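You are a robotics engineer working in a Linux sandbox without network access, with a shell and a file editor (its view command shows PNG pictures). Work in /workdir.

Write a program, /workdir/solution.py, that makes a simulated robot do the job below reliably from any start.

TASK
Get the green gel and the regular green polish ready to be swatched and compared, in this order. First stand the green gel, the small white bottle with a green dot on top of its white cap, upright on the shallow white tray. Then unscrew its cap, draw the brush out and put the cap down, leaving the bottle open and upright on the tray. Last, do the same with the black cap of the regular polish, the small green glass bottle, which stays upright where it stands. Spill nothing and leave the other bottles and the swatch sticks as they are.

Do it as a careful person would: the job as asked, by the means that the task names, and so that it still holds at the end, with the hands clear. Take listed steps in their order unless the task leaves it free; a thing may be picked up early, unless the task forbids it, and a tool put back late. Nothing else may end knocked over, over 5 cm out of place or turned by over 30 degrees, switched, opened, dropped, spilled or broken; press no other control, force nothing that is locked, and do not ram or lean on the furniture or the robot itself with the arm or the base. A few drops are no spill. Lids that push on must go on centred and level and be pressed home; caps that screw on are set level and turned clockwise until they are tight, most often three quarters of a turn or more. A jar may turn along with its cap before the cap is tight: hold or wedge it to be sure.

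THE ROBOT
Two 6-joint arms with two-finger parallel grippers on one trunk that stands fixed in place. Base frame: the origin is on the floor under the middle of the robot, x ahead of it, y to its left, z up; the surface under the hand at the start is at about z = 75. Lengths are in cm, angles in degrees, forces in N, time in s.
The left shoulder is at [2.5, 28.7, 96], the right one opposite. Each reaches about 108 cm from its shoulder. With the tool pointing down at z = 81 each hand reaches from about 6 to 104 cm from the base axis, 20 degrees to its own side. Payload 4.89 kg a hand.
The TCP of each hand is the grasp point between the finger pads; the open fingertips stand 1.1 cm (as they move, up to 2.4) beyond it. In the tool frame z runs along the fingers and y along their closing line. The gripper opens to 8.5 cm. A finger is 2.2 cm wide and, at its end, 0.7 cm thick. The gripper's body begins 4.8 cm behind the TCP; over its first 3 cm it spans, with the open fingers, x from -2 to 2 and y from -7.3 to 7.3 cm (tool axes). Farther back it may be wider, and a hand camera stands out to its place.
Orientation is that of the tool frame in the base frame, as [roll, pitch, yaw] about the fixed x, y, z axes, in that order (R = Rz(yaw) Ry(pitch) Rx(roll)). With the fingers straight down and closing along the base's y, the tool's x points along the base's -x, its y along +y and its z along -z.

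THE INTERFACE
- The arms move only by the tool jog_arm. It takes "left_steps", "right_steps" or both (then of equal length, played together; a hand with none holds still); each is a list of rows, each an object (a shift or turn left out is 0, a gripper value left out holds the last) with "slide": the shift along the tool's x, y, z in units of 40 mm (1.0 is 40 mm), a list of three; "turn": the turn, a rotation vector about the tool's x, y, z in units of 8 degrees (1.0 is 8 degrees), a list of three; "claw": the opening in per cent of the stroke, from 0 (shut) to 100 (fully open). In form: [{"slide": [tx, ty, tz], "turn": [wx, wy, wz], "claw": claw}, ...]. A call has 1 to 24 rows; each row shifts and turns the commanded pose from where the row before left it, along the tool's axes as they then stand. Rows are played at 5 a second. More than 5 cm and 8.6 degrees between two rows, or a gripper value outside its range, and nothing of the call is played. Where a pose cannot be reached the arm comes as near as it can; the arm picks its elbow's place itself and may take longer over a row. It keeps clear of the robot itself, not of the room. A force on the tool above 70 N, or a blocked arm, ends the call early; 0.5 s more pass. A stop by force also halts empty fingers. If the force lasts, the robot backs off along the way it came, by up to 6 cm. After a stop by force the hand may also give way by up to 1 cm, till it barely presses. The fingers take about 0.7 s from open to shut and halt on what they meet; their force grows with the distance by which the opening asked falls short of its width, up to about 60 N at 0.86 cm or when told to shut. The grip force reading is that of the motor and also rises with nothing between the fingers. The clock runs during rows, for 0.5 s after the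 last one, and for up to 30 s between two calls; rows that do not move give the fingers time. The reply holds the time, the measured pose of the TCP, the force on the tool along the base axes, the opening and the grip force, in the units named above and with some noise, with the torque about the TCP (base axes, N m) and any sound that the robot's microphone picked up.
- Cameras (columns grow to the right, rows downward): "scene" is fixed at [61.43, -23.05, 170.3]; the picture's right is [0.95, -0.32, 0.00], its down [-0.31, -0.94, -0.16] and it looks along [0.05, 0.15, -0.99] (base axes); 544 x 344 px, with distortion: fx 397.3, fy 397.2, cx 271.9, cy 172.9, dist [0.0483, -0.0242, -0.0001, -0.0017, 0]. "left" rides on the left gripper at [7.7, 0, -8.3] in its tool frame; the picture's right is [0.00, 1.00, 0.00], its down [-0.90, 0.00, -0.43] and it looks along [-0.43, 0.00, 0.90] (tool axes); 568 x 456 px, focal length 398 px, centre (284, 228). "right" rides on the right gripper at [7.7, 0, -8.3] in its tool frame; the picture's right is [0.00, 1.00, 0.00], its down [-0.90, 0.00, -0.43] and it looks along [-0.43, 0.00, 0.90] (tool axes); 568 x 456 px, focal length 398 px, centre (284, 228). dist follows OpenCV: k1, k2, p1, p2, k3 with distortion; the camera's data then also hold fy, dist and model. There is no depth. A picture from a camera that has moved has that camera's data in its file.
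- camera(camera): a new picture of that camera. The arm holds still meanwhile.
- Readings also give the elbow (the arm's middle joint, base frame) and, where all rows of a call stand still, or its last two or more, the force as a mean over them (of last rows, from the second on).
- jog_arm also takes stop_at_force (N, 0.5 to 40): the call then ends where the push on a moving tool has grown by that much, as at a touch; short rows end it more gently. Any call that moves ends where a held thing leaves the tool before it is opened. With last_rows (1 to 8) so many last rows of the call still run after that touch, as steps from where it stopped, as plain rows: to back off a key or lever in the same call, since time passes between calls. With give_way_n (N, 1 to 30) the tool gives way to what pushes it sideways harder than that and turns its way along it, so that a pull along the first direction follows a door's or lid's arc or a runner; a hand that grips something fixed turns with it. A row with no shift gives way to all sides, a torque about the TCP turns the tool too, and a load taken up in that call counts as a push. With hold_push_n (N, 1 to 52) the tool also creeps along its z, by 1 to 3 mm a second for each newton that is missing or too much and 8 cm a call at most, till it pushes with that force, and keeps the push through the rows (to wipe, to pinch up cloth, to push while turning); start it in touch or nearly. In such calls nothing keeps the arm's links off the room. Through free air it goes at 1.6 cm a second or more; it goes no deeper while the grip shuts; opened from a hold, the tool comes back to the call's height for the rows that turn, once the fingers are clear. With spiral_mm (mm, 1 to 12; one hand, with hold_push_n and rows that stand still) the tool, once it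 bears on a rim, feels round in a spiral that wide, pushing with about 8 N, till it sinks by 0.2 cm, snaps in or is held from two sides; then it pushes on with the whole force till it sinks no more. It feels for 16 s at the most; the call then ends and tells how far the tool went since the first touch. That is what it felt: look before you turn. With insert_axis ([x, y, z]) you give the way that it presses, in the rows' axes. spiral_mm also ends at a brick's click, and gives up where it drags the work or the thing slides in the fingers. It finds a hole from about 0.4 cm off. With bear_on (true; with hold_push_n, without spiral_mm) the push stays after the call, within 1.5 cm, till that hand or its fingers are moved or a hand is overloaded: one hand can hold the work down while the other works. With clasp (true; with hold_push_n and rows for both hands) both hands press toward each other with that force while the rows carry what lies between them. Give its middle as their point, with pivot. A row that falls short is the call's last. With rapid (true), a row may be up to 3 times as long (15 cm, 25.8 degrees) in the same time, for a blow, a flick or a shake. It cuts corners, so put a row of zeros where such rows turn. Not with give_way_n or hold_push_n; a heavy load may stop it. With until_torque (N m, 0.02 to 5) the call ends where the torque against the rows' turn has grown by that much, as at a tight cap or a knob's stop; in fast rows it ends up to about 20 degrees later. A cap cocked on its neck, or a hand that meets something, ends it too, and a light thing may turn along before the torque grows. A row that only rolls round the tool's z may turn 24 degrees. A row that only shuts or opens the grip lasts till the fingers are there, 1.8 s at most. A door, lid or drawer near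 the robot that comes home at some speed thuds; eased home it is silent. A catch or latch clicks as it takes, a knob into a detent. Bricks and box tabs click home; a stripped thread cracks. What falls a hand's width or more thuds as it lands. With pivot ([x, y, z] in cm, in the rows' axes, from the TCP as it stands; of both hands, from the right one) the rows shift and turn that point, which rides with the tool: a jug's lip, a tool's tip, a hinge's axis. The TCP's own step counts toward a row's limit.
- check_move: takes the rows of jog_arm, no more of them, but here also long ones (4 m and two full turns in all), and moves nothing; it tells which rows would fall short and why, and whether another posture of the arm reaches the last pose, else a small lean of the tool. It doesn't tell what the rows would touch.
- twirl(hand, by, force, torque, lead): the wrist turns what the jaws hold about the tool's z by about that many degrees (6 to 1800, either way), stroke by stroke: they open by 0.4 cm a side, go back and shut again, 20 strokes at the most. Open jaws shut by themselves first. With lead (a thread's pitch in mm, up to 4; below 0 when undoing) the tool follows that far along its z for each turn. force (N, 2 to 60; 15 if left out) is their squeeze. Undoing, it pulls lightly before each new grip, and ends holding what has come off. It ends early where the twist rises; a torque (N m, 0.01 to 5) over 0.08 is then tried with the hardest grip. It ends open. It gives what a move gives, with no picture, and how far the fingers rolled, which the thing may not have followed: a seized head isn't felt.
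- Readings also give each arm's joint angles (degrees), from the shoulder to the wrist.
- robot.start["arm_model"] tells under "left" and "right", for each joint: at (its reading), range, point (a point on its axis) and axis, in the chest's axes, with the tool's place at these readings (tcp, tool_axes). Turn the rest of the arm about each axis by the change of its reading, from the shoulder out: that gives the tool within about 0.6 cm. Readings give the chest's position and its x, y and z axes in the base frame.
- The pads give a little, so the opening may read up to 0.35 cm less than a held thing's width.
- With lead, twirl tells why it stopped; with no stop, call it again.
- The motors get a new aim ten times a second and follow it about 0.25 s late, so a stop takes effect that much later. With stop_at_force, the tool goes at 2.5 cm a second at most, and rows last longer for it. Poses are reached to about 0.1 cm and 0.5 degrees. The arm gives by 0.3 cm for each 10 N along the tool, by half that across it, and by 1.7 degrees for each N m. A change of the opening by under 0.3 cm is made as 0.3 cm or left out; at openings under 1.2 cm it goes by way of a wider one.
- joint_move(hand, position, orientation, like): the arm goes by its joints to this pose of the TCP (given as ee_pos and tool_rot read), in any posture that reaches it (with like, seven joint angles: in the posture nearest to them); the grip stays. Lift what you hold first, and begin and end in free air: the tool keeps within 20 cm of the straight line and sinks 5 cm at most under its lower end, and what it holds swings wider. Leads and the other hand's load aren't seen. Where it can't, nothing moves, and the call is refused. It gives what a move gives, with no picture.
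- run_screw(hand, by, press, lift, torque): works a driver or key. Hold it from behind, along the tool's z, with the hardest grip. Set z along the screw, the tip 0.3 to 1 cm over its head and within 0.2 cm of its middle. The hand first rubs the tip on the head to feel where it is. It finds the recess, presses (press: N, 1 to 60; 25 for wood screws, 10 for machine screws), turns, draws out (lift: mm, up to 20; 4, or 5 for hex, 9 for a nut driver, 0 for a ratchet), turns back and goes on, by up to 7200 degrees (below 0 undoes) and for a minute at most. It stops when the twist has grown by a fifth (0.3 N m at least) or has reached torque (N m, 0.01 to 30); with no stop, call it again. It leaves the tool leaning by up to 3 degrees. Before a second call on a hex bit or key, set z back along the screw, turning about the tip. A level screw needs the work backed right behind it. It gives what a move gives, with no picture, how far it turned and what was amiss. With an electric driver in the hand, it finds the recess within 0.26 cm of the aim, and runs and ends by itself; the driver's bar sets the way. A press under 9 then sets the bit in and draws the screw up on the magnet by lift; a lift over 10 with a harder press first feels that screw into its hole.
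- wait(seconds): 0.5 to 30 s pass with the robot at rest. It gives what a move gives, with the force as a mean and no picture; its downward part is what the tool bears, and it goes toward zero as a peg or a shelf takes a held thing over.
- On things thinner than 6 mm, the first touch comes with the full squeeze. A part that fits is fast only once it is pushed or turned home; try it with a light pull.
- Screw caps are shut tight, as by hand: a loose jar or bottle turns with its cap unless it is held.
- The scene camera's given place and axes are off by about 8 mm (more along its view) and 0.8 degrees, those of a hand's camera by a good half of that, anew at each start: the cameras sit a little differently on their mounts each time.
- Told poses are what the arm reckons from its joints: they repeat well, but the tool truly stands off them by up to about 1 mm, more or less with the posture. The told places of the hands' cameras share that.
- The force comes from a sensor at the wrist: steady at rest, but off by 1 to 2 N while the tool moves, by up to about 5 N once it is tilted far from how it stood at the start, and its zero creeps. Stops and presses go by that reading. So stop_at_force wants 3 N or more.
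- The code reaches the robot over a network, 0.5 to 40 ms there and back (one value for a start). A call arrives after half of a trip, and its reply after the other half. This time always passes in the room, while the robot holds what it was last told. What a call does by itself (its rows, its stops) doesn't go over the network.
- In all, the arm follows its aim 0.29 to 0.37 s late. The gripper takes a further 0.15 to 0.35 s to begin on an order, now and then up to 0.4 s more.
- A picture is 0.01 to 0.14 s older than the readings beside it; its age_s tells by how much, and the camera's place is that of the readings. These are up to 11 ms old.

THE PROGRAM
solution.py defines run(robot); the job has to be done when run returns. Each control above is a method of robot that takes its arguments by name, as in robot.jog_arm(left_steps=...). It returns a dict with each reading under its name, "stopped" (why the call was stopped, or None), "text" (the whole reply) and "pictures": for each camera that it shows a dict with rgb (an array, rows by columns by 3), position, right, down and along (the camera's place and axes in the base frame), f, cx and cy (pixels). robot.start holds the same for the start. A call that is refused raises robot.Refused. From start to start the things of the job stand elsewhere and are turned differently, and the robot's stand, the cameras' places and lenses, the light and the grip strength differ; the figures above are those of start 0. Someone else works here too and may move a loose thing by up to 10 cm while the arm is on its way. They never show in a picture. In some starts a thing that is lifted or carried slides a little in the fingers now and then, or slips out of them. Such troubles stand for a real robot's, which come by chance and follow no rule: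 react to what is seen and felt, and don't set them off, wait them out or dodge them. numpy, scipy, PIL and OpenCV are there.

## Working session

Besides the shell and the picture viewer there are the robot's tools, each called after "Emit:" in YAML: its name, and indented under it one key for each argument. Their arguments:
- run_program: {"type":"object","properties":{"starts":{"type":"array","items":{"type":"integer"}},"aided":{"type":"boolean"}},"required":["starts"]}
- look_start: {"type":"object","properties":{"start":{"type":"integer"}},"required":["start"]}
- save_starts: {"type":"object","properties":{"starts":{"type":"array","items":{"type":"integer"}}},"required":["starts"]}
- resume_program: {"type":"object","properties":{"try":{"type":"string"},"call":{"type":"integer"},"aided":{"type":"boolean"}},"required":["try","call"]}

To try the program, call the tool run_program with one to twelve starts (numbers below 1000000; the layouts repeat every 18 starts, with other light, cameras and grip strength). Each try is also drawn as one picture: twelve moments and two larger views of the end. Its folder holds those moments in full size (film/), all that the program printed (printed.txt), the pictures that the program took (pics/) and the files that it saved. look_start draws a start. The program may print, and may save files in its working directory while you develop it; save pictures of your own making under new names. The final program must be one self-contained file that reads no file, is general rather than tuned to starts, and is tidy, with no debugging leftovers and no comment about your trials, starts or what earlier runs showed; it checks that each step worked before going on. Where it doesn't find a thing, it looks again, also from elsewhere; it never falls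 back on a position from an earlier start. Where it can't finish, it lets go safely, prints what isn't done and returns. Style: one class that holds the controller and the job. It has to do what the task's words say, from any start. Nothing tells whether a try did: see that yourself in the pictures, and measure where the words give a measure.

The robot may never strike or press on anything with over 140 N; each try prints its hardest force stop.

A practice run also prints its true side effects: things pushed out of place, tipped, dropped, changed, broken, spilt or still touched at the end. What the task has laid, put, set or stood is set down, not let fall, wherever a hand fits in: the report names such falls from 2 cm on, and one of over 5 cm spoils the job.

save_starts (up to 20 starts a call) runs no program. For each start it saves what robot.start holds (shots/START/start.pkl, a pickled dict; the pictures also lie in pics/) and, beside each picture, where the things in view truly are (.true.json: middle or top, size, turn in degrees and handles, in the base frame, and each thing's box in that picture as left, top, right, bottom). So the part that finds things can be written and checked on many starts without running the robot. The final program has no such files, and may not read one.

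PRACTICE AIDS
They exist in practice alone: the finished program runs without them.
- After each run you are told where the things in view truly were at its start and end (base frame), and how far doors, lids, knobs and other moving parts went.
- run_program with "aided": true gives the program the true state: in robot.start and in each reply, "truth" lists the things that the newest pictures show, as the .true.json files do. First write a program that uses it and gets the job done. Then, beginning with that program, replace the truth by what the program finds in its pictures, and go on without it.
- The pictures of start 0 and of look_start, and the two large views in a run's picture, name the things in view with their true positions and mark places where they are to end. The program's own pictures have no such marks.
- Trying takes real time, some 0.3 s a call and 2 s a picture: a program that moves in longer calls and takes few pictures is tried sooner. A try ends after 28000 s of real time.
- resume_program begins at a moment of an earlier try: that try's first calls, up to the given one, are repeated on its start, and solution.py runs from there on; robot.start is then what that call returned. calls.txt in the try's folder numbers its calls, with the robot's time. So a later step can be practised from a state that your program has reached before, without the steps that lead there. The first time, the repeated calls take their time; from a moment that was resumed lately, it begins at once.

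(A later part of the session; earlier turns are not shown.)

```bash
cd /workdir; ls; wc -l core.py; cat core.py | sed -n 1,420p
```

```text
__pycache__
core.py
dev
pics
runs
shots
solution.py
start0
1114 core.py
"""Stand the green gel on the swatch tray, then open it and the green polish.

One hand holds a bottle from the side while the other unscrews its cap from above, draws the
brush out and lays the cap on bare table. Lengths are in cm and angles in degrees.
"""
import itertools

import cv2
import numpy as np
from scipy import ndimage
from scipy.optimize import least_squares
from scipy.sparse import csgraph, csr_matrix
from scipy.spatial.transform import Rotation

HANDS = ("left", "right")
OTHER = {"left": "right", "right": "left"}
SIDE = {"left": 1, "right": -1}
UP = np.array([0.0, 0.0, 1.0])
STROKE = 8.5

# The table and the things on it; heights of a bottle count from its foot.
TABLE = 75.0
TRAY_SIZE, TRAY_RIM, TRAY_FLOOR = np.array([19.0, 15.0]), 1.2, 0.3
BODY_RADIUS, BODY_TOP, NECK_TOP = 1.65, 3.0, 5.2
CAP_RADIUS, CAP_BOTTOM, CAP_TOP, DOT_RADIUS, PITCH = 0.92, 4.1, 7.7, 0.61, 0.27
CAP_LENGTH, BRUSH_LENGTH = 7.0, 3.4
CLUTTER_HEIGHT = 10.5

# The grid of the table map.
CELL = 0.5
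GRID_X, GRID_Y = np.arange(30, 125, CELL), np.arange(-85, 85, CELL)

# How the hands take hold, carry and lay down.
FINGER_REACH = 2.35
HOLD_DIP, HOLD_HEIGHT, HOLD_REACH = 26, 2.4, 1.2
TWIST_HEIGHT, TWIST_SWING, DRAW = 7.9, 45, 6.5
PICK_HEIGHT, PICK_REACH, CARRY_HEIGHT = 6.3, 0.8, 2.0
BRUSH_REACH, BRUSH_HEIGHT = 7.2, 3.3
LAY_DIP, LAY_HEIGHT = 20.5, 2.82

# The gripper as balls (x, y, z, radius) in the tool frame: fingers, links, side box and camera.
GRIPPER = np.array(
    [(x, y, z, r) for y in (-1, 1) for x, y, z, r in (
        (0, 3.2 * y, 1.0, 1.3), (0, 5.0 * y, -3.5, 1.8), (0, 5.6 * y, -8.0, 1.8),
        (-5.3, 1.2 * y, -8.8, 0.4), (-5.3, 1.2 * y, -12.3, 0.4))]
    + [(0, 0, -7.0, 2.2), (8.2, 0, -10.2, 1.9)])
HELD_CAP = np.array([(0, 0, 3.0, 1.0), (0, 0, 6.8, 0.5)])
HELD_NEAR = np.array([(0, 0, 1.5, 1.0)])
NOTHING = np.empty((0, 4))


class NailJob:
    """The controller and the job. A step that cannot go on raises RuntimeError."""

    def __init__(self, robot):
        self.robot = robot
        self.state = dict(robot.start)
        self.arms = {hand: self.measure_arm(hand) for hand in HANDS}
        self.load = {hand: NOTHING for hand in HANDS}
        self.mount = {camera: np.zeros(6) for camera in HANDS + ("scene",)}
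        self.sightings = []
        self.tray = None
        self.foot = {}
        self.caps = {}
        self.opened = set()
        self.notes = []
        self.bare = self.bare_room = self.ground_room = self.clutter_room = None

    # ------------------------------------------------------------------ poses

    @staticmethod
    def level(heading):
        """The level unit vector of a heading."""
        return np.array([np.cos(np.radians(heading)), np.sin(np.radians(heading)), 0.0])

    @staticmethod
    def bearing(vector):
        return np.degrees(np.arctan2(vector[1], vector[0]))

    def facing(self, heading, dip, roll=0):
        """Tool axes that point along a heading, dipped below level.

        At roll 0 the camera is under or behind the hand, at roll 180 on top of it.
        """
        z = np.cos(np.radians(dip)) * self.level(heading) - np.sin(np.radians(dip)) * UP
        y = self.level(heading + 90)
        spin = Rotation.from_euler("z", roll, degrees=True).as_matrix()
        return np.column_stack([np.cross(y, z), y, z]) @ spin

    def encode(self, place, axes):
        """A pose as place, lean from the vertical and yaw, in which paths run straight."""
        hinge = np.cross(-UP, axes[:, 2])
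        sine = np.linalg.norm(hinge)
        lean = hinge * np.degrees(np.arctan2(sine, -axes[2, 2])) / max(sine, 1e-9)
        yaw = self.bearing(Rotation.from_rotvec(-lean, degrees=True).apply(axes[:, 0]))
        return np.r_[place, lean[:2], yaw]

    def decode(self, code):
        x = self.level(code[5])
        upright = np.column_stack([x, np.cross(-UP, x), -UP])
        return code[:3], Rotation.from_rotvec([*code[3:5], 0], degrees=True).as_matrix() @ upright

    def path(self, codes, step, turn):
        """Poses through the encoded ones, no more than step and turn apart."""
        poses = []
        for start, end in zip(codes, codes[1:]):
            change = end - start
            size = max(np.linalg.norm(change[:3]) / step,
                       np.hypot(np.linalg.norm(change[3:5]) * 1.2, change[5] * 1.2) / turn)
            count = int(np.ceil(size - 1e-6))
            poses += [self.decode(start + change * (i + 1) / count) for i in range(count)]
        return poses

    # ------------------------------------------------------------- controller

    def pose(self, hand):
        axes = Rotation.from_euler("xyz", self.state[f"{hand}_tool_rot"], degrees=True)
        return np.array(self.state[f"{hand}_ee_pos"], float), axes.as_matrix()

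    def gap(self, hand):
        return self.state[f"{hand}_finger_gap"]

    def force(self, hand):
        return np.array(self.state.get(f"{hand}_mean force", self.state[f"{hand}_force"]))

    @staticmethod
    def rows(poses):
        """The rows of jog_arm that lead from the first pose through the others."""
        return [{"slide": (axes.T @ (goal - place) / 4).tolist(),
                 "turn": (Rotation.from_matrix(axes.T @ turned).as_rotvec(degrees=True) / 8).tolist()}
                for (place, axes), (goal, turned) in zip(poses, poses[1:])]

    def jog(self, hand, rows, **options):
        """Play rows; False if the robot stopped them early."""
        for first in range(0, len(rows), 24):
            self.state = self.robot.jog_arm(**{f"{hand}_steps": rows[first:first + 24]}, **options)
            if self.state["stopped"]:
                return False
        return True

    def grip(self, hand, gap):
        if gap == 0 or abs(self.gap(hand) - gap) > 0.3:
            self.jog(hand, [{"claw": 100 * gap / STROKE}])
            self.jog(hand, [{}, {}])

    def holds_cap(self, hand):
        self.jog(hand, [{}, {}, {}])
        return abs(self.gap(hand) - 2 * CAP_RADIUS) < 0.45

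    def follow(self, hand, poses, **options):
        """Go through poses and come to rest; False if stopped or left short of the last."""
        if not self.jog(hand, self.rows([self.pose(hand)] + poses) + [{}, {}, {}], **options):
            return False
        return not poses or np.linalg.norm(self.pose(hand)[0] - poses[-1][0]) < 1.0

    def move(self, hand, place, axes=None, step=2.0, **options):
        """Go straight to a pose near by."""
        start = self.encode(*self.pose(hand))
        goal = self.encode(place, self.pose(hand)[1] if axes is None else axes)
        goal[5] = start[5] + (goal[5] - start[5] + 180) % 360 - 180
        return self.follow(hand, self.path([start, goal], step, 8), **options)

    def shift(self, hand, by, step=1.0, **options):
        return self.move(hand, self.pose(hand)[0] + by, step=step, **options)

    def route(self, hand, start, goal):
        """Encoded waypoints between two poses that keep clear of everything, or None."""
        first, last = self.encode(*start), self.encode(*goal)
        at_goal = self.room(hand, [goal])
        if at_goal < -0.5:
            return None
        wanted = min(2.0, self.room(hand, [start], slack=0) - 0.3, at_goal - 0.3)
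        last[5] = first[5] + (last[5] - first[5] + 180) % 360 - 180
        higher = max(first[2], last[2])
        for height, upright, wrap in itertools.product(
                (None, higher, higher + 5, max(higher + 10, TABLE + 25)), (None, 0.5, 0, 1), (0, 360)):
            end = last - np.r_[np.zeros(5), wrap * np.sign(last[5] - first[5])]
            raised = [np.r_[code[:2], code[2] if height is None else height, code[3:]]
                      for code in (first, end)]
            if upright is not None:
                middle = (raised[0] + upright * (raised[1] - raised[0])) * [1, 1, 1, 0, 0, 1]
                raised.insert(1, middle)
            codes = [first] + raised + [end]
            room = self.room(hand, [start] + self.path(codes, 3, 15), wanted, slack=0)
            if np.isfinite(room) and room >= wanted:
                return codes
        return None

    def travel(self, hand, place, axes, step=4.0):
        """Go to a pose in free air by a clear route; False if there is none or it was cut short."""
        codes = self.route(hand, self.pose(hand), (np.asarray(place, float), axes))
        return codes is not None and self.follow(hand, self.path(codes, step, 8))

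    def park(self, hand):
        if not self.travel(hand, [52, 64 * SIDE[hand], TABLE + 33], self.facing(0, 100)):
            raise RuntimeError(f"the {hand} hand cannot get out of the way")

    # ------------------------------------------------------ reach and clearance

    def measure_arm(self, hand):
        """The arm's base and link lengths, from its model."""
        model = self.state["arm_model"][hand]
        chest = np.array(self.state["chest position"])
        base, shoulder, _, elbow, wrist, knuckle, _ = np.array(model["point"]) + chest
        across, tool = np.array(model["axis"][1]), np.array(model["tool_axes"][2])
        to_tcp = np.array(model["tcp"]) + chest - knuckle
        return {"base": base, "side": (knuckle - base) @ across,
                "upper": np.linalg.norm(np.cross(elbow - shoulder, across)),
                "fore": np.linalg.norm(np.cross(wrist - elbow, across)),
                "link": np.linalg.norm(np.cross(to_tcp, tool)), "hand": to_tcp @ tool}

    def links(self, hand, place, axes, slack=1.0):
        """The arm at a tool pose as balls, and the roll of its last joint; None if out of reach."""
        arm, tool = self.arms[hand], axes[:, 2]
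        base, upper, fore = arm["base"], arm["upper"], arm["fore"]
        hub = place - arm["hand"] * tool
        distance = np.linalg.norm((hub - base)[:2])
        if distance < 25:
            return None
        swing = self.bearing(hub - base) - np.degrees(np.arcsin(arm["side"] / distance))
        ahead, across = self.level(swing), self.level(swing + 90)
        link = np.cross(tool, across)
        if np.linalg.norm(link) < 0.28 * slack:
            return None
        link /= np.linalg.norm(link)
        offset = arm["side"] * across
        knuckle = hub - arm["link"] * link
        wrist = knuckle - offset
        span = np.linalg.norm(wrist - base)
        if not 25 < span < upper + fore - slack:
            return None
        rise = (np.arcsin((wrist - base)[2] / span)
                + np.arccos((upper ** 2 + span ** 2 - fore ** 2) / (2 * upper * span)))
        elbow = base + upper * (np.cos(rise) * ahead + np.sin(rise) * UP)
        bones = ((base + offset, elbow + offset, 6.0, 6), (elbow, wrist, 4.5, 8),
                 (wrist - 0.15 * offset, knuckle, 4.5, 4), (knuckle - 3.5 * link, hub, 4.5, 5),
                 (hub - 2 * tool, place - 13 * tool, 4.2, 4))
        balls = [np.c_[np.linspace(start, end, count), np.full(count, radius)]
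                 for start, end, radius, count in bones]
        return np.vstack(balls), np.degrees(np.arctan2(axes[:, 1] @ link, -axes[:, 0] @ link))

    def spare_reach(self, feet):
        """How much farther both arms could stretch when drawing the cap of a bottle at each place."""
        spare = []
        for arm in self.arms.values():
            ahead = np.sqrt(self.beside(feet, arm["base"]) ** 2 - arm["side"] ** 2) - arm["link"]
            rise = TABLE + TRAY_FLOOR + TWIST_HEIGHT + DRAW + arm["hand"] - arm["base"][2]
            spare.append(arm["upper"] + arm["fore"] - np.hypot(ahead, rise))
        return np.min(spare, axis=0)

    def gripper(self, hand, place, axes):
        balls = np.vstack([GRIPPER, self.load[hand]])
        return np.c_[place + balls[:, :3] @ axes.T, balls[:, 3]]

    @staticmethod
    def apart(balls, others):
        """The smallest gap between two sets of balls."""
        between = np.linalg.norm(balls[:, None, :3] - others[None, :, :3], axis=-1)
        return (between - balls[:, None, 3] - others[None, :, 3]).min()

    @staticmethod
    def read_map(grid, points):
        cells = (np.atleast_2d(points)[:, :2] - [GRID_X[0], GRID_Y[0]]) / CELL
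        return ndimage.map_coordinates(grid, cells.T, order=1, mode="nearest")

    def way(self, cost, start, goal):
        """The cheapest way over the map between two points, as points at height 0, 1 cm apart."""
        points = self.lattice(GRID_X, GRID_Y, 0.0).reshape(-1, 3)
        index = np.arange(cost.size).reshape(cost.shape)
        first, second = np.hstack([np.reshape(pair, (2, -1)) for pair in (
            (index[:-1], index[1:]), (index[:, :-1], index[:, 1:]),
            (index[:-1, :-1], index[1:, 1:]), (index[:-1, 1:], index[1:, :-1]))])
        weights = np.linalg.norm(points[first] - points[second], axis=1) * (cost.flat[first] + cost.flat[second])
        here, end = (self.beside(points, spot).argmin() for spot in (start, goal))
        graph = csr_matrix((weights, (first, second)), (cost.size, cost.size))
        onward = csgraph.dijkstra(graph, directed=False, indices=end, return_predecessors=True)[1]
        way = [start * [1, 1, 0]] * 5
        while here != end:
            way.append(points[here])
            here = onward[here]
        way = ndimage.uniform_filter1d(np.array(way + [goal * [1, 1, 0]] * 5), 9, axis=0, mode="nearest")
        covered = np.r_[0, np.cumsum(np.linalg.norm(np.diff(way, axis=0), axis=1))]
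        marks = np.linspace(0, covered[-1], int(covered[-1]) + 2)
        return np.column_stack([np.interp(marks, covered, values) for values in way.T])

    @staticmethod
    def beside(points, spot):
        """The level distances of points from a spot."""
        return np.linalg.norm(np.asarray(points)[..., :2] - spot[:2], axis=-1)

    def outside_tray(self, points):
        """How far points lie outside the tray's outline; below zero inside it."""
        middle, turn = self.tray
        sides = np.column_stack([self.level(turn)[:2], self.level(turn + 90)[:2]])
        excess = np.abs((points[..., :2] - middle) @ sides) - TRAY_SIZE / 2
        return np.linalg.norm(np.maximum(excess, 0), axis=-1) + np.minimum(excess.max(-1), 0)

    def room_of(self, balls, skip=None):
        """The smallest gap between balls and the things on the table.

        For a hand at work on the thing named skip, that thing and the low tray do not count.
        """
        things = [(self.beside(balls, foot) - BODY_RADIUS, 0.2 + (NECK_TOP if name in self.opened else CAP_TOP))
                  for name, foot in self.foot.items() if name != skip]
        things += [(self.beside(balls, spot) - CAP_LENGTH / 2, 2 * CAP_RADIUS) for spot in self.caps.values()]
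        if self.tray is not None and skip is None:
            things.append((self.outside_tray(balls), TRAY_RIM))
        if self.clutter_room is not None:
            things.append((self.read_map(self.clutter_room, balls), CLUTTER_HEIGHT))
        gaps = [np.hypot(np.maximum(beside, 0), np.maximum(balls[:, 2] - TABLE - height, 0)) - balls[:, 3]
                for beside, height in things]
        return np.min(gaps) if gaps else np.inf

    def room(self, hand, poses, enough=-np.inf, skip=None, partner=None, slack=1.0):
        """The smallest gap that an arm keeps along poses; minus infinity where it cannot follow."""
        other = OTHER[hand]
        partner = partner or self.pose(other)
        partner_links = self.links(other, *partner, slack=0)
        partner_grip = self.gripper(other, *partner)
        least, last_roll = np.inf, None
        for place, axes in poses:
            reached = self.links(hand, place, axes, slack)
            if reached is None:
                return -np.inf
            links, roll = reached
            over_table = (links[:, 2] - links[:, 3]).min() - TABLE
            if over_table < 1 or abs(roll) > 170 or (last_roll is not None and abs(roll - last_roll) > 120):
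                return -np.inf
            last_roll = roll
            balls = np.vstack([links, self.gripper(hand, place, axes)])
            gaps = [least, over_table, self.room_of(balls, skip)]
            if partner_links is not None:
                gaps.append(self.apart(balls, partner_links[0]))
            if skip is None:
                gaps.append(self.apart(balls, partner_grip))
            least = min(gaps)
            if least < enough:
                break
        return least

    # ----------------------------------------------------------------- cameras

    def look(self, camera):
        """A new picture with its camera's data, corrected for how the camera really sits."""
        picture = self.robot.camera(camera=camera)["pictures"][camera]
        view = {"camera": camera, "rgb": np.asarray(picture["rgb"], np.float32),
                "told_origin": np.array(picture["position"], float),
                "told_axes": np.column_stack([picture["right"], picture["down"], picture["along"]]),
                "focal": np.array([picture["f"], picture.get("fy", picture["f"])]),
                "centre": np.array([picture["cx"], picture["cy"]]) - 0.5,
                "dist": np.array(picture.get("dist", np.zeros(5)), float)}
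        return self.mounted(view, self.mount[camera])

    @staticmethod
    def mounted(view, mount):
        twist = Rotation.from_rotvec(mount[3:], degrees=True).as_matrix()
        return {**view, "origin": view["told_origin"] + view["told_axes"] @ mount[:3],
                "axes": view["told_axes"] @ twist}

    @staticmethod
    def project(view, points):
        local = (points - view["origin"]) @ view["axes"]
        depth = np.maximum(local[..., 2], 1e-3)
        x, y = local[..., 0] / depth, local[..., 1] / depth
        k1, k2, p1, p2, k3 = view["dist"]
        r2 = np.minimum(x * x + y * y, 1.5)
        radial = 1 + r2 * (k1 + r2 * (k2 + r2 * k3))
        u = x * radial + 2 * p1 * x * y + p2 * (r2 + 2 * x * x)
        v = y * radial + p1 * (r2 + 2 * y * y) + 2 * p2 * x * y
        return np.stack([u, v], -1) * view["focal"] + view["centre"]

    @staticmethod
    def cast(view, pixels, height):
        """Where the rays of pixels meet a level plane."""
        flat = (np.asarray(pixels, float) - view["centre"]) / view["focal"]
        flat = cv2.undistortPoints(flat.reshape(-1, 1, 2), np.eye(3), view["dist"]).reshape(flat.shape)
        rays = np.concatenate([flat, np.ones_like(flat[..., :1])], -1) @ view["axes"].T
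        return view["origin"] + rays * (height - view["origin"][2]) / np.minimum(rays[..., 2:], -1e-3)

    def sample(self, view, points):
        """The colours at a two-way array of points, and which of them lie in the picture."""
        pixels = np.clip(self.project(view, points), -9, 9999).astype(np.float32)
        colours = cv2.remap(view["rgb"], pixels[..., 0], pixels[..., 1], cv2.INTER_LINEAR,
                            borderMode=cv2.BORDER_REPLICATE)
        return colours, ((pixels >= 1) & (pixels <= np.array(view["rgb"].shape[1::-1]) - 2)).all(-1)

    @staticmethod
    def lattice(xs, ys, height):
        x, y = np.meshgrid(xs, ys, indexing="ij")
        return np.stack([x, y, np.full_like(x, height)], -1)

    @staticmethod
    def greenness(rgb):
        return (rgb[..., 1] - np.maximum(rgb[..., 0], rgb[..., 2])) / (rgb[..., 1] + 12)

    def dots_in(self, view, name, height):
        """The green dots at a height, on white caps for the gel and black ones for the polish."""
        green = self.greenness(cv2.GaussianBlur(view["rgb"], (0, 0), 0.8))
        circle = np.array([self.level(angle) for angle in range(0, 360, 15)])
        rings = np.array([0.3, 0.7, 0.76, 0.82])[:, None, None] * circle
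        dots = []
        for threshold in (0.3, 0.18, 0.42, 0.09):
            mask = (green > threshold).astype(np.uint8)
            for outline in cv2.findContours(mask, cv2.RETR_LIST, cv2.CHAIN_APPROX_NONE)[0]:
                if len(outline) < 16:
                    continue
                rim = self.cast(view, outline[:, 0], height)
                shape = cv2.moments((rim - rim[0])[:, :2].astype(np.float32))
                if shape["m00"] < 0.3:
                    continue
                middle = rim[0] + np.array([shape["m10"], shape["m01"], 0]) / shape["m00"]
                radii = np.linalg.norm(rim - middle, axis=1)
                if not 0.7 < radii.mean() / DOT_RADIUS < 1.3 or radii.std() > 0.12 * radii.mean():
                    continue
                colours, seen = self.sample(view, middle + rings)
                (red, tone, blue), *around = np.median(colours, axis=1)
                contrast = min(colour[1] for colour in around) / tone
                fits = contrast > 0.8 if name == "gel" else contrast < 0.65
                pure = abs(red - blue) < 1.5 * (tone - max(red, blue))
                if fits and pure and seen.all() and all(np.linalg.norm(middle - dot) > 1 for dot in dots):
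```

```bash
cd /workdir; sed -n 420,800p core.py
```

```text
                if fits and pure and seen.all() and all(np.linalg.norm(middle - dot) > 1 for dot in dots):
                    dots.append(middle)
        return dots

    def dot_near(self, view, name, guess, within):
        dots = [dot for dot in self.dots_in(view, name, guess[2]) if np.linalg.norm(dot - guess) < within]
        return min(dots, key=lambda dot: np.linalg.norm(dot - guess), default=None)

    def glares(self, view, top):
        """Whether a cap's top mirrors a lamp, which would hide its dot."""
        span = np.linspace(-0.35, 0.35, 5)
        colours, seen = self.sample(view, top + self.lattice(span, span, 0.0))
        return seen.all() and np.median(colours[..., 1]) >= np.percentile(view["rgb"][..., 1], 85)

    def skin(self, view, foot):
        """The pattern on a bottle's near side, unrolled and scaled for correlation."""
        heights = np.arange(0.2, NECK_TOP, 0.06)
        radii = np.interp(heights, (BODY_TOP, CAP_BOTTOM), (BODY_RADIUS, CAP_RADIUS))
        toward = self.bearing(view["origin"] - foot)
        around = np.array([self.level(toward + angle) for angle in range(-52, 53, 4)])
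        points = foot + heights[:, None, None] * UP + radii[:, None, None] * around
        tone = np.log(self.sample(view, points)[0] + 20)
        detail = ndimage.gaussian_filter(tone, (1.5, 1.5, 0)) - ndimage.gaussian_filter(tone, (6, 1.5, 0))
        detail = np.tanh(detail / 0.1).ravel()
        return detail / (np.linalg.norm(detail) + 1e-9)

    def stands_open(self, view, name):
        """Whether a picture shows the gel's black neck on its body, or the polish with no black cap."""
        toward = self.bearing(view["origin"] - self.foot[name])

        def patch(low, high, left, right):
            points = (self.foot[name] + 0.6 * self.level(toward) + np.linspace(low, high, 9)[:, None, None] * UP
                      + np.linspace(left, right, 9)[:, None] * self.level(toward + 90))
            return self.sample(view, points)[0]

        body, neck, beside = patch(1.5, 3.0, -0.5, 0.5), patch(4.5, 5.7, -0.7, 0.7), patch(4.5, 5.7, -3, 3)
        if name == "gel":
            return np.percentile(neck, 25) < 0.5 * np.median(body)
        return np.median(self.greenness(body)) > 0.15 and np.median(neck) > 0.55 * np.percentile(beside, 60)

    def caps_in(self, view, around):
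        """Caps that lie near a point, told by their green brushes: middle and heading of the tip."""
        fine = 0.1
        span = np.arange(-25, 25, fine)
        plane = self.lattice(span + around[0], span + around[1], self.floor_under(around) + CAP_RADIUS)
        colours, seen = self.sample(view, plane)
        labels = ndimage.label(seen & (self.greenness(colours) > 0.2), np.ones((3, 3)))[0]
        caps = []
        for label in np.flatnonzero(np.bincount(labels.ravel())[1:] * fine ** 2 > 0.4) + 1:
            points = plane[labels == label]
            along, across = np.linalg.svd((points - points.mean(0))[:, :2], full_matrices=False)[2]
            along, across = np.r_[along, 0], np.r_[across, 0]
            lengths, widths = (points - points.mean(0)) @ along, (points - points.mean(0)) @ across
            if not 2.4 < np.ptp(lengths) < 4.2 or widths.std() > 0.22:
                continue
            ends = []
            for sign, tip in ((1, lengths.max()), (-1, lengths.min())):
                middle = points.mean(0) + (tip - sign * CAP_LENGTH / 2) * along
                body = middle - sign * np.linspace(0.6, 3.0, 9)[:, None, None] * along
                tone = np.log(self.sample(view, body + np.linspace(-1.5, 1.5, 13)[:, None] * across)[0] + 20)
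                ends.append((np.median(tone.std(1)), middle, self.bearing(sign * along)))
            contrast, middle, heading = max(ends, key=lambda end: end[0])
            if contrast > 0.04:
                caps.append((middle, heading))
        return caps

    def tray_in(self, view, middle, reach, turns, cell):
        """The best match of the tray's bright, plain rectangle: score (1 at most), middle, turn."""
        span = np.arange(-reach - 12, reach + 12 + cell / 2, cell)
        plane = self.lattice(span, span, 0.0)
        halves = np.round(TRAY_SIZE / 2 / cell).astype(int)
        step, corner = round(0.5 / cell), round(2 / cell)
        best = (-np.inf, None, None)
        for turn in turns:
            points = plane @ [self.level(turn), self.level(turn + 90), UP] + [*middle[:2], TABLE + TRAY_RIM]
            colours, seen = self.sample(view, points)
            white = ndimage.gaussian_filter(np.log(colours.min(-1) + 10), 0.2 / cell)
            known = ndimage.binary_erosion(seen & (colours.max(-1) > 45), iterations=round(0.8 / cell))
            rough = np.clip(ndimage.gaussian_gradient_magnitude(white, 0.2 / cell) / cell / 0.15, 0, 1)
            score = -0.5 * ndimage.uniform_filter(rough * known, 2 * (halves - corner))
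            for axis in (0, 1):
                rise = np.clip((np.roll(white, -step, axis) - np.roll(white, step, axis)) / 0.25, -1, 1)
                rise = ndimage.uniform_filter1d(rise * known, 2 * halves[1 - axis] - corner, 1 - axis)
                score += (np.roll(rise, halves[axis], axis) - np.roll(rise, -halves[axis], axis)) / 4
            score[np.abs(plane).max(-1) > reach] = -np.inf
            peak = np.unravel_index(np.argmax(score), score.shape)
            if score[peak] > best[0]:
                best = (score[peak], points[peak][:2], turn)
        return best

    def bare_in(self, view):
        """The cells of the map in which a picture shows plain table."""
        fine = [np.arange(grid[0], grid[-1] + CELL, CELL / 2) for grid in (GRID_X, GRID_Y)]
        points = self.lattice(*fine, TABLE)
        colours, seen = self.sample(view, points)
        tone = np.log(ndimage.gaussian_filter(colours, (0.8, 0.8, 0)) + 8)
        light = tone[..., 1]
        tint = ndimage.gaussian_filter(tone[..., [0, 2]] - light[..., None], (2, 2, 0))
        edge = ndimage.gaussian_gradient_magnitude(light, 0.7) / (CELL / 2)
        outlines = ndimage.binary_propagation(edge > 0.22, mask=edge > 0.12)
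        smooth = seen & ~outlines & (colours[..., 1] > 45)
        smooth = ndimage.binary_opening(smooth, np.ones((13, 13)))
        front = smooth & (np.abs(points[..., 0] - 63) < 9)
        if front.sum() < 1500:
            return np.zeros_like(seen[::2, ::2])
        shade = light - np.median(light[front])
        plain = smooth & (shade > -0.6) & (shade < 0.3)
        plain &= np.abs(tint - np.median(tint[front], axis=0)).max(-1) < 0.07
        labels, count = ndimage.label(ndimage.binary_opening(plain, np.ones((9, 9))))
        areas = np.bincount(labels[front], minlength=count + 1) * (CELL / 2) ** 2
        areas[0] = 0
        return (areas[labels] > 60)[::2, ::2]

    def flat_in(self, views, around):
        """The cells of the map in which two pictures, taken side by side, show nothing to run into."""
        fine, corner = 0.1, np.array([around[0] - 30, around[1] - 32])
        plane = self.lattice(corner[0] + np.arange(400) * fine, corner[1] + np.arange(640) * fine, TABLE)
        (first, seen), (second, seen_too) = (self.sample(view, plane) for view in views)
        matcher = cv2.StereoSGBM_create(-8, 48, 7, P1=1200, P2=7000, uniquenessRatio=8, speckleWindowSize=150,
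                                        speckleRange=1, mode=cv2.STEREO_SGBM_MODE_HH)
        parallax = matcher.compute(first.astype(np.uint8), second.astype(np.uint8)) / 16 * fine
        known = seen & seen_too & (parallax > -8 * fine)
        if not known.any():
            return np.zeros_like(self.bare)
        baseline = views[1]["origin"][1] - views[0]["origin"][1]
        height = (views[0]["origin"][2] - TABLE) * parallax / (baseline + parallax)
        tint = np.log(first[..., [0, 2]] + 20) - np.log(first[..., 1:2] + 20)
        plain = np.abs(tint - np.median(tint[known], axis=0)).max(-1) < 0.25
        flat = known & plain & (np.abs(height - np.median(height[known])) < 0.7)
        flat = ndimage.binary_closing(flat, np.ones((5, 5)))
        cells = (self.lattice(GRID_X, GRID_Y, TABLE)[..., :2] - corner) / fine
        return ndimage.map_coordinates(flat.astype(np.uint8), cells.transpose(2, 0, 1), order=0) > 0

    def fit_sightings(self, sightings):
        """Fit the hand cameras' mounts and the dots' places to all sightings of dots at rest."""
        def residuals(values):
            mounts = dict(zip(HANDS, values[:12].reshape(2, 6)))
            errors = [values[:12] / 0.3]
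            for (guess, marks), dot in zip(sightings, values[12:].reshape(-1, 3)):
                errors.append([(dot[2] - guess[2]) / 0.1])
                for view, pixel in marks:
                    view = self.mounted(view, mounts[view["camera"]])
                    scale = np.linalg.norm(dot - view["origin"]) / view["focal"]
                    errors.append((self.project(view, dot) - pixel) * scale / 0.05)
            return np.concatenate(errors)

        start = np.concatenate([self.mount[hand] for hand in HANDS] + [guess for guess, _ in sightings])
        fit = least_squares(residuals, start)
        return fit.x[:12].reshape(2, 6), fit.x[-3:], np.abs(fit.fun).max()

    # ------------------------------------------------------------ finding things

    def view_from(self, hand, place, dip):
        """A picture from above a place; None if the hand does not get there."""
        return self.look(hand) if self.travel(hand, place, self.facing(0, dip)) else None

    def survey(self):
        """Look over the front of the table for the tray, the polish and bare places."""
        views = []
        self.park("right")
        for hand in HANDS:
            self.grip(hand, STROKE)
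            views += [self.view_from(hand, [59, aside * SIDE[hand], TABLE + 33], 98) for aside in (14, 48)]
            self.park(hand)
        views = [view for view in views if view is not None]
        self.find_tray([self.look("scene")] + views)
        for view in views:
            self.note_bottle(view, "polish")
        self.bare = np.any([self.bare_in(view) for view in views], axis=0)
        if self.bare.sum() * CELL ** 2 < 500:
            raise RuntimeError("no bare table is to be seen")
        self.draw_map()

    def draw_map(self):
        """Keep the distances to the end of the bare table, of all open ground, and to unknown things."""
        cells = self.lattice(GRID_X, GRID_Y, TABLE)
        beside_tray = self.outside_tray(cells)
        bare = (self.bare | ndimage.binary_closing(self.bare, np.ones((4, 4)))) & (beside_tray > 0)
        edge = ndimage.minimum_filter1d(np.where(bare.any(0), GRID_X[bare.argmax(0)], np.inf), round(60 / CELL))
        off_table = cells[..., 0] < np.minimum(edge, 60) + 1
        ground = bare | (beside_tray < 3)
        for spot in [*self.foot.values(), *self.caps.values()]:
            near = self.beside(cells, spot) < 6
            if ground[near].mean() > 0.3:
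                ground |= near
        clutter = ndimage.binary_opening(~(ground | ndimage.binary_dilation(off_table, iterations=4)), np.ones((4, 4)))
        self.bare_room, self.ground_room, self.clutter_room = (
            ndimage.distance_transform_edt(mask) * CELL for mask in (bare, ground & ~off_table, ~clutter))

    def find_tray(self, views):
        """Find the tray in any of the pictures, then measure it in those of the hands."""
        for view in views:
            score, middle, turn = self.tray_in(view, (65, -5), 45, range(0, 180, 5), 0.5)
            if score > 0.55:
                self.tray = (middle, turn)
                self.follow_tray([view for view in views if view["camera"] in HANDS], 4, turn + np.arange(-6, 7, 2))
                return
        raise RuntimeError("the tray is not to be seen")

    def follow_tray(self, views, reach, turns):
        """Bring the tray's place up to date from pictures that show it well enough."""
        score, middle, turn = max((self.tray_in(view, self.tray[0], reach, turns, 0.25) for view in views),
                                  key=lambda match: match[0])
        if score > 0.5:
            self.tray = (middle, turn)

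    def floor_under(self, spot):
        return TABLE + (TRAY_FLOOR if self.outside_tray(spot) < 0 else 0.05)

    def note_bottle(self, view, name):
        """Note where a picture shows a closed bottle; False if it shows none."""
        for dot in self.dots_in(view, name, TABLE + CAP_TOP):
            if all(self.beside(dot, self.foot[other]) > 2 * BODY_RADIUS for other in self.opened):
                self.foot[name] = np.r_[dot[:2], self.floor_under(dot)]
                return True
        return False

    def locate(self, name):
        """Survey the table, then look for a closed bottle from place after place, the likeliest first."""
        self.survey()
        spots = [(88, -10), (66, 10), (62, -15), (95, -20), (92, 8), (75, -30), (70, 30), (100, -8), (55, 0)]
        if name in self.foot:
            last = self.foot.pop(name)
            spots = [last[:2], last[:2] + [-7, 7]] + spots
        for x, y in spots:
            hand = "left" if y > 5 else "right"
            self.park(OTHER[hand])
            view = self.view_from(hand, [min(x - 4, 76), y, TABLE + 24], 95 if x < 80 else 80)
            if view and self.note_bottle(view, name):
                self.draw_map()
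                return
        raise RuntimeError(f"the {name} is not to be seen standing anywhere")

    def pinpoint(self, hand, name, back, axes, rolls):
        """Measure a bottle's place by circling the camera round it; False if it is not still there."""
        guess = self.foot[name] + CAP_TOP * UP
        stations = [(back, roll) for roll in rolls] + [(back + 4, roll * 0.6) for roll in rolls]
        marks = []
        for distance, roll in stations:
            rolled = axes @ Rotation.from_euler("z", roll, degrees=True).as_matrix()
            if len(marks) < len(rolls) and self.travel(hand, guess - distance * axes[:, 2], rolled):
                view = self.look(hand)
                dot = self.dot_near(view, name, guess, 2.5)
                if dot is not None:
                    marks.append((view, self.project(view, dot)))
        if len(marks) < 2:
            return False
        mounts, dot, misfit = self.fit_sightings(self.sightings + [(guess, marks)])
        if misfit > 5:
            return False
        self.sightings.append((guess, marks))
        self.mount.update(zip(HANDS, mounts))
        self.foot[name] = np.r_[dot[:2], self.floor_under(dot)]
        return True

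    def still_there(self, hand, name):
        """Whether the hand's camera shows a closed bottle where it was measured."""
        view, top = self.look(hand), self.foot[name] + CAP_TOP * UP
        dot = self.dot_near(view, name, top, 15)
        if dot is None:
            return self.glares(view, top)
        sight = dot - view["origin"]
        return np.linalg.norm(np.cross(dot - top, sight)) < 0.75 * np.linalg.norm(sight)

    # ---------------------------------------------------------- moving the gel

    @staticmethod
    def pick_place(foot, axes):
        return foot + PICK_HEIGHT * UP - PICK_REACH * axes[:, 2]

    def tray_spot(self):
        """The gel's place on the tray: in the middle, or as far aside as both arms need to reach it."""
        cells = self.lattice(GRID_X, GRID_Y, TABLE)
        spots = cells[self.outside_tray(cells) < -3.5]
        short = np.maximum(2.5 - self.spare_reach(spots), 0)
        return spots[np.argmin(self.beside(spots, self.tray[0]) + 6 * short)]

    def gel_in_place(self):
        foot = self.foot["gel"]
        return (self.outside_tray(foot) < -2.8
                and self.spare_reach(foot) > min(1.5, self.spare_reach(self.tray_spot()) - 0.7))

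    def plan_pick(self):
        """The hand and the steepest tool axes that reach the gel's cap and the tray."""
        foot, goal = self.foot["gel"], self.tray_spot()
        for dip, hand in itertools.product((75, 65, 55, 48), ("right", "left")):
            axes = self.facing(self.bearing(foot - self.arms[hand]["base"]) + 8 * SIDE[hand], dip)
            spots = (foot, foot + 9 * UP, foot - 9 * axes[:, 2], goal)
            if all(self.links(hand, self.pick_place(spot, axes), axes, slack=2.5) for spot in spots):
                return hand, axes
        raise RuntimeError("the gel is out of reach")

    def plan_carry(self, flat, goal):
        """The way of the gel's foot to a goal: low, and over the tops of things only where it must."""
        cells, foot = self.lattice(GRID_X, GRID_Y, TABLE), self.foot["gel"]
        ground = self.ground_room > 0
        room = ndimage.distance_transform_edt(ground | flat | (self.beside(cells, foot) < 2.6)) * CELL
        cost = np.where(ground, 1.0, 4.0)
        if "polish" in self.foot:
            to_polish = self.beside(cells, self.foot["polish"])
            room = np.minimum(room, to_polish - BODY_RADIUS)
            cost += np.maximum(8 - to_polish, 0) ** 2
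        way = self.way(cost + 10 * np.maximum(3.5 - room, 0) ** 2, foot, goal)
        tight = np.flatnonzero((self.read_map(room, way) < BODY_RADIUS + 0.3) & (self.beside(way, foot) > 1.5))
        low = way + (TABLE + CARRY_HEIGHT) * UP
        if not tight.size:
            return list(low[:-1:3]) + [low[-1]]
        past = min(tight[-1] + 3, len(way) - 1)
        high = way + (TABLE + CAP_TOP + 1.5) * UP
        return [high[0], high[past]] + list(low[past:-1:3]) + [low[-1]]

    def pick_gel(self, hand, axes):
        """Take the gel by its cap; False if it is not there any more."""
        if not self.pinpoint(hand, "gel", 8, axes, (-55, 55, 0)):
            return False
        place = self.pick_place(self.foot["gel"], axes)
        self.grip(hand, 3.6)
        if (self.travel(hand, place - 8 * axes[:, 2], axes) and self.move(hand, place - 4.5 * axes[:, 2], axes)
                and self.still_there(hand, "gel") and self.move(hand, place, axes, 1.0, stop_at_force=5)):
            self.grip(hand, 0)
            if self.holds_cap(hand):
                return True
            self.grip(hand, 3.6)
        self.move(hand, place - 9 * axes[:, 2], axes)
        return False

    def carry_gel(self, hand, flat):
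        """Carry the held gel toward its place on the tray in short legs, for as long as it hangs right.

        Returns the hand's place as seen from the bottle's foot.
        """
        way = self.plan_carry(flat, self.tray_spot())
        place, axes = self.pose(hand)
        grasp = place - self.foot["gel"]
        skin, slid = self.skin(self.look(hand), self.foot["gel"]), 0.0
        drops = np.arange(-0.3, 3.2, 0.1)
        for spot in way:
            if not self.move(hand, spot + grasp, axes, 1.5):
                break
            view, foot = self.look(hand), self.pose(hand)[0] - grasp
            drop = drops[np.argmax([self.skin(view, foot - drop * UP) @ skin for drop in drops])]
            skin, grasp, slid = self.skin(view, foot - drop * UP), grasp + drop * UP, slid + drop
            over_ground = spot[2] < TABLE + CAP_TOP and abs(self.outside_tray(spot) + 0.4) > BODY_RADIUS + 1
            if slid > 0.5 and over_ground:
                break
            if drop > 0.2:
                self.move(hand, spot + grasp, axes)
        return grasp

    def set_down(self, hand, grasp):
        """Lower the held gel till it stands on level ground, and let go of it."""
        place, axes = self.pose(hand)
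        for step in (0, 0), (3.5, 0), (-3.5, 0), (0, 3.5):
            foot = place - grasp + [*step, 0]
            self.move(hand, foot + grasp, axes)
            foot[2] = self.floor_under(foot)
            self.move(hand, foot + grasp - 0.6 * UP, axes, 0.15, stop_at_force=3)
            if (self.pose(hand)[0] - grasp)[2] < foot[2] + 0.6:
                break
            self.shift(hand, CARRY_HEIGHT * UP)
        else:
            raise RuntimeError("the gel finds no level ground")
        self.grip(hand, 3.6)

    def move_gel(self):
        """One go at taking the gel to the tray."""
        hand, axes = self.plan_pick()
        self.park(OTHER[hand])
        x, y, _ = self.foot["gel"]
        pair = [self.view_from(hand, [min(x - 16, 82), y + side, TABLE + 22], 90) for side in (-4, 4)]
        flat = self.flat_in(pair, (x, y)) if all(pair) else np.zeros_like(self.bare)
        if not self.pick_gel(hand, axes):
            return
        self.load[hand] = HELD_NEAR
        grasp = self.carry_gel(hand, flat)
        held = self.holds_cap(hand)
        if held:
            self.set_down(hand, grasp)
        self.load[hand] = NOTHING
        foot = self.pose(hand)[0] - grasp
        self.foot["gel"] = np.r_[foot[:2], self.floor_under(foot)]
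```

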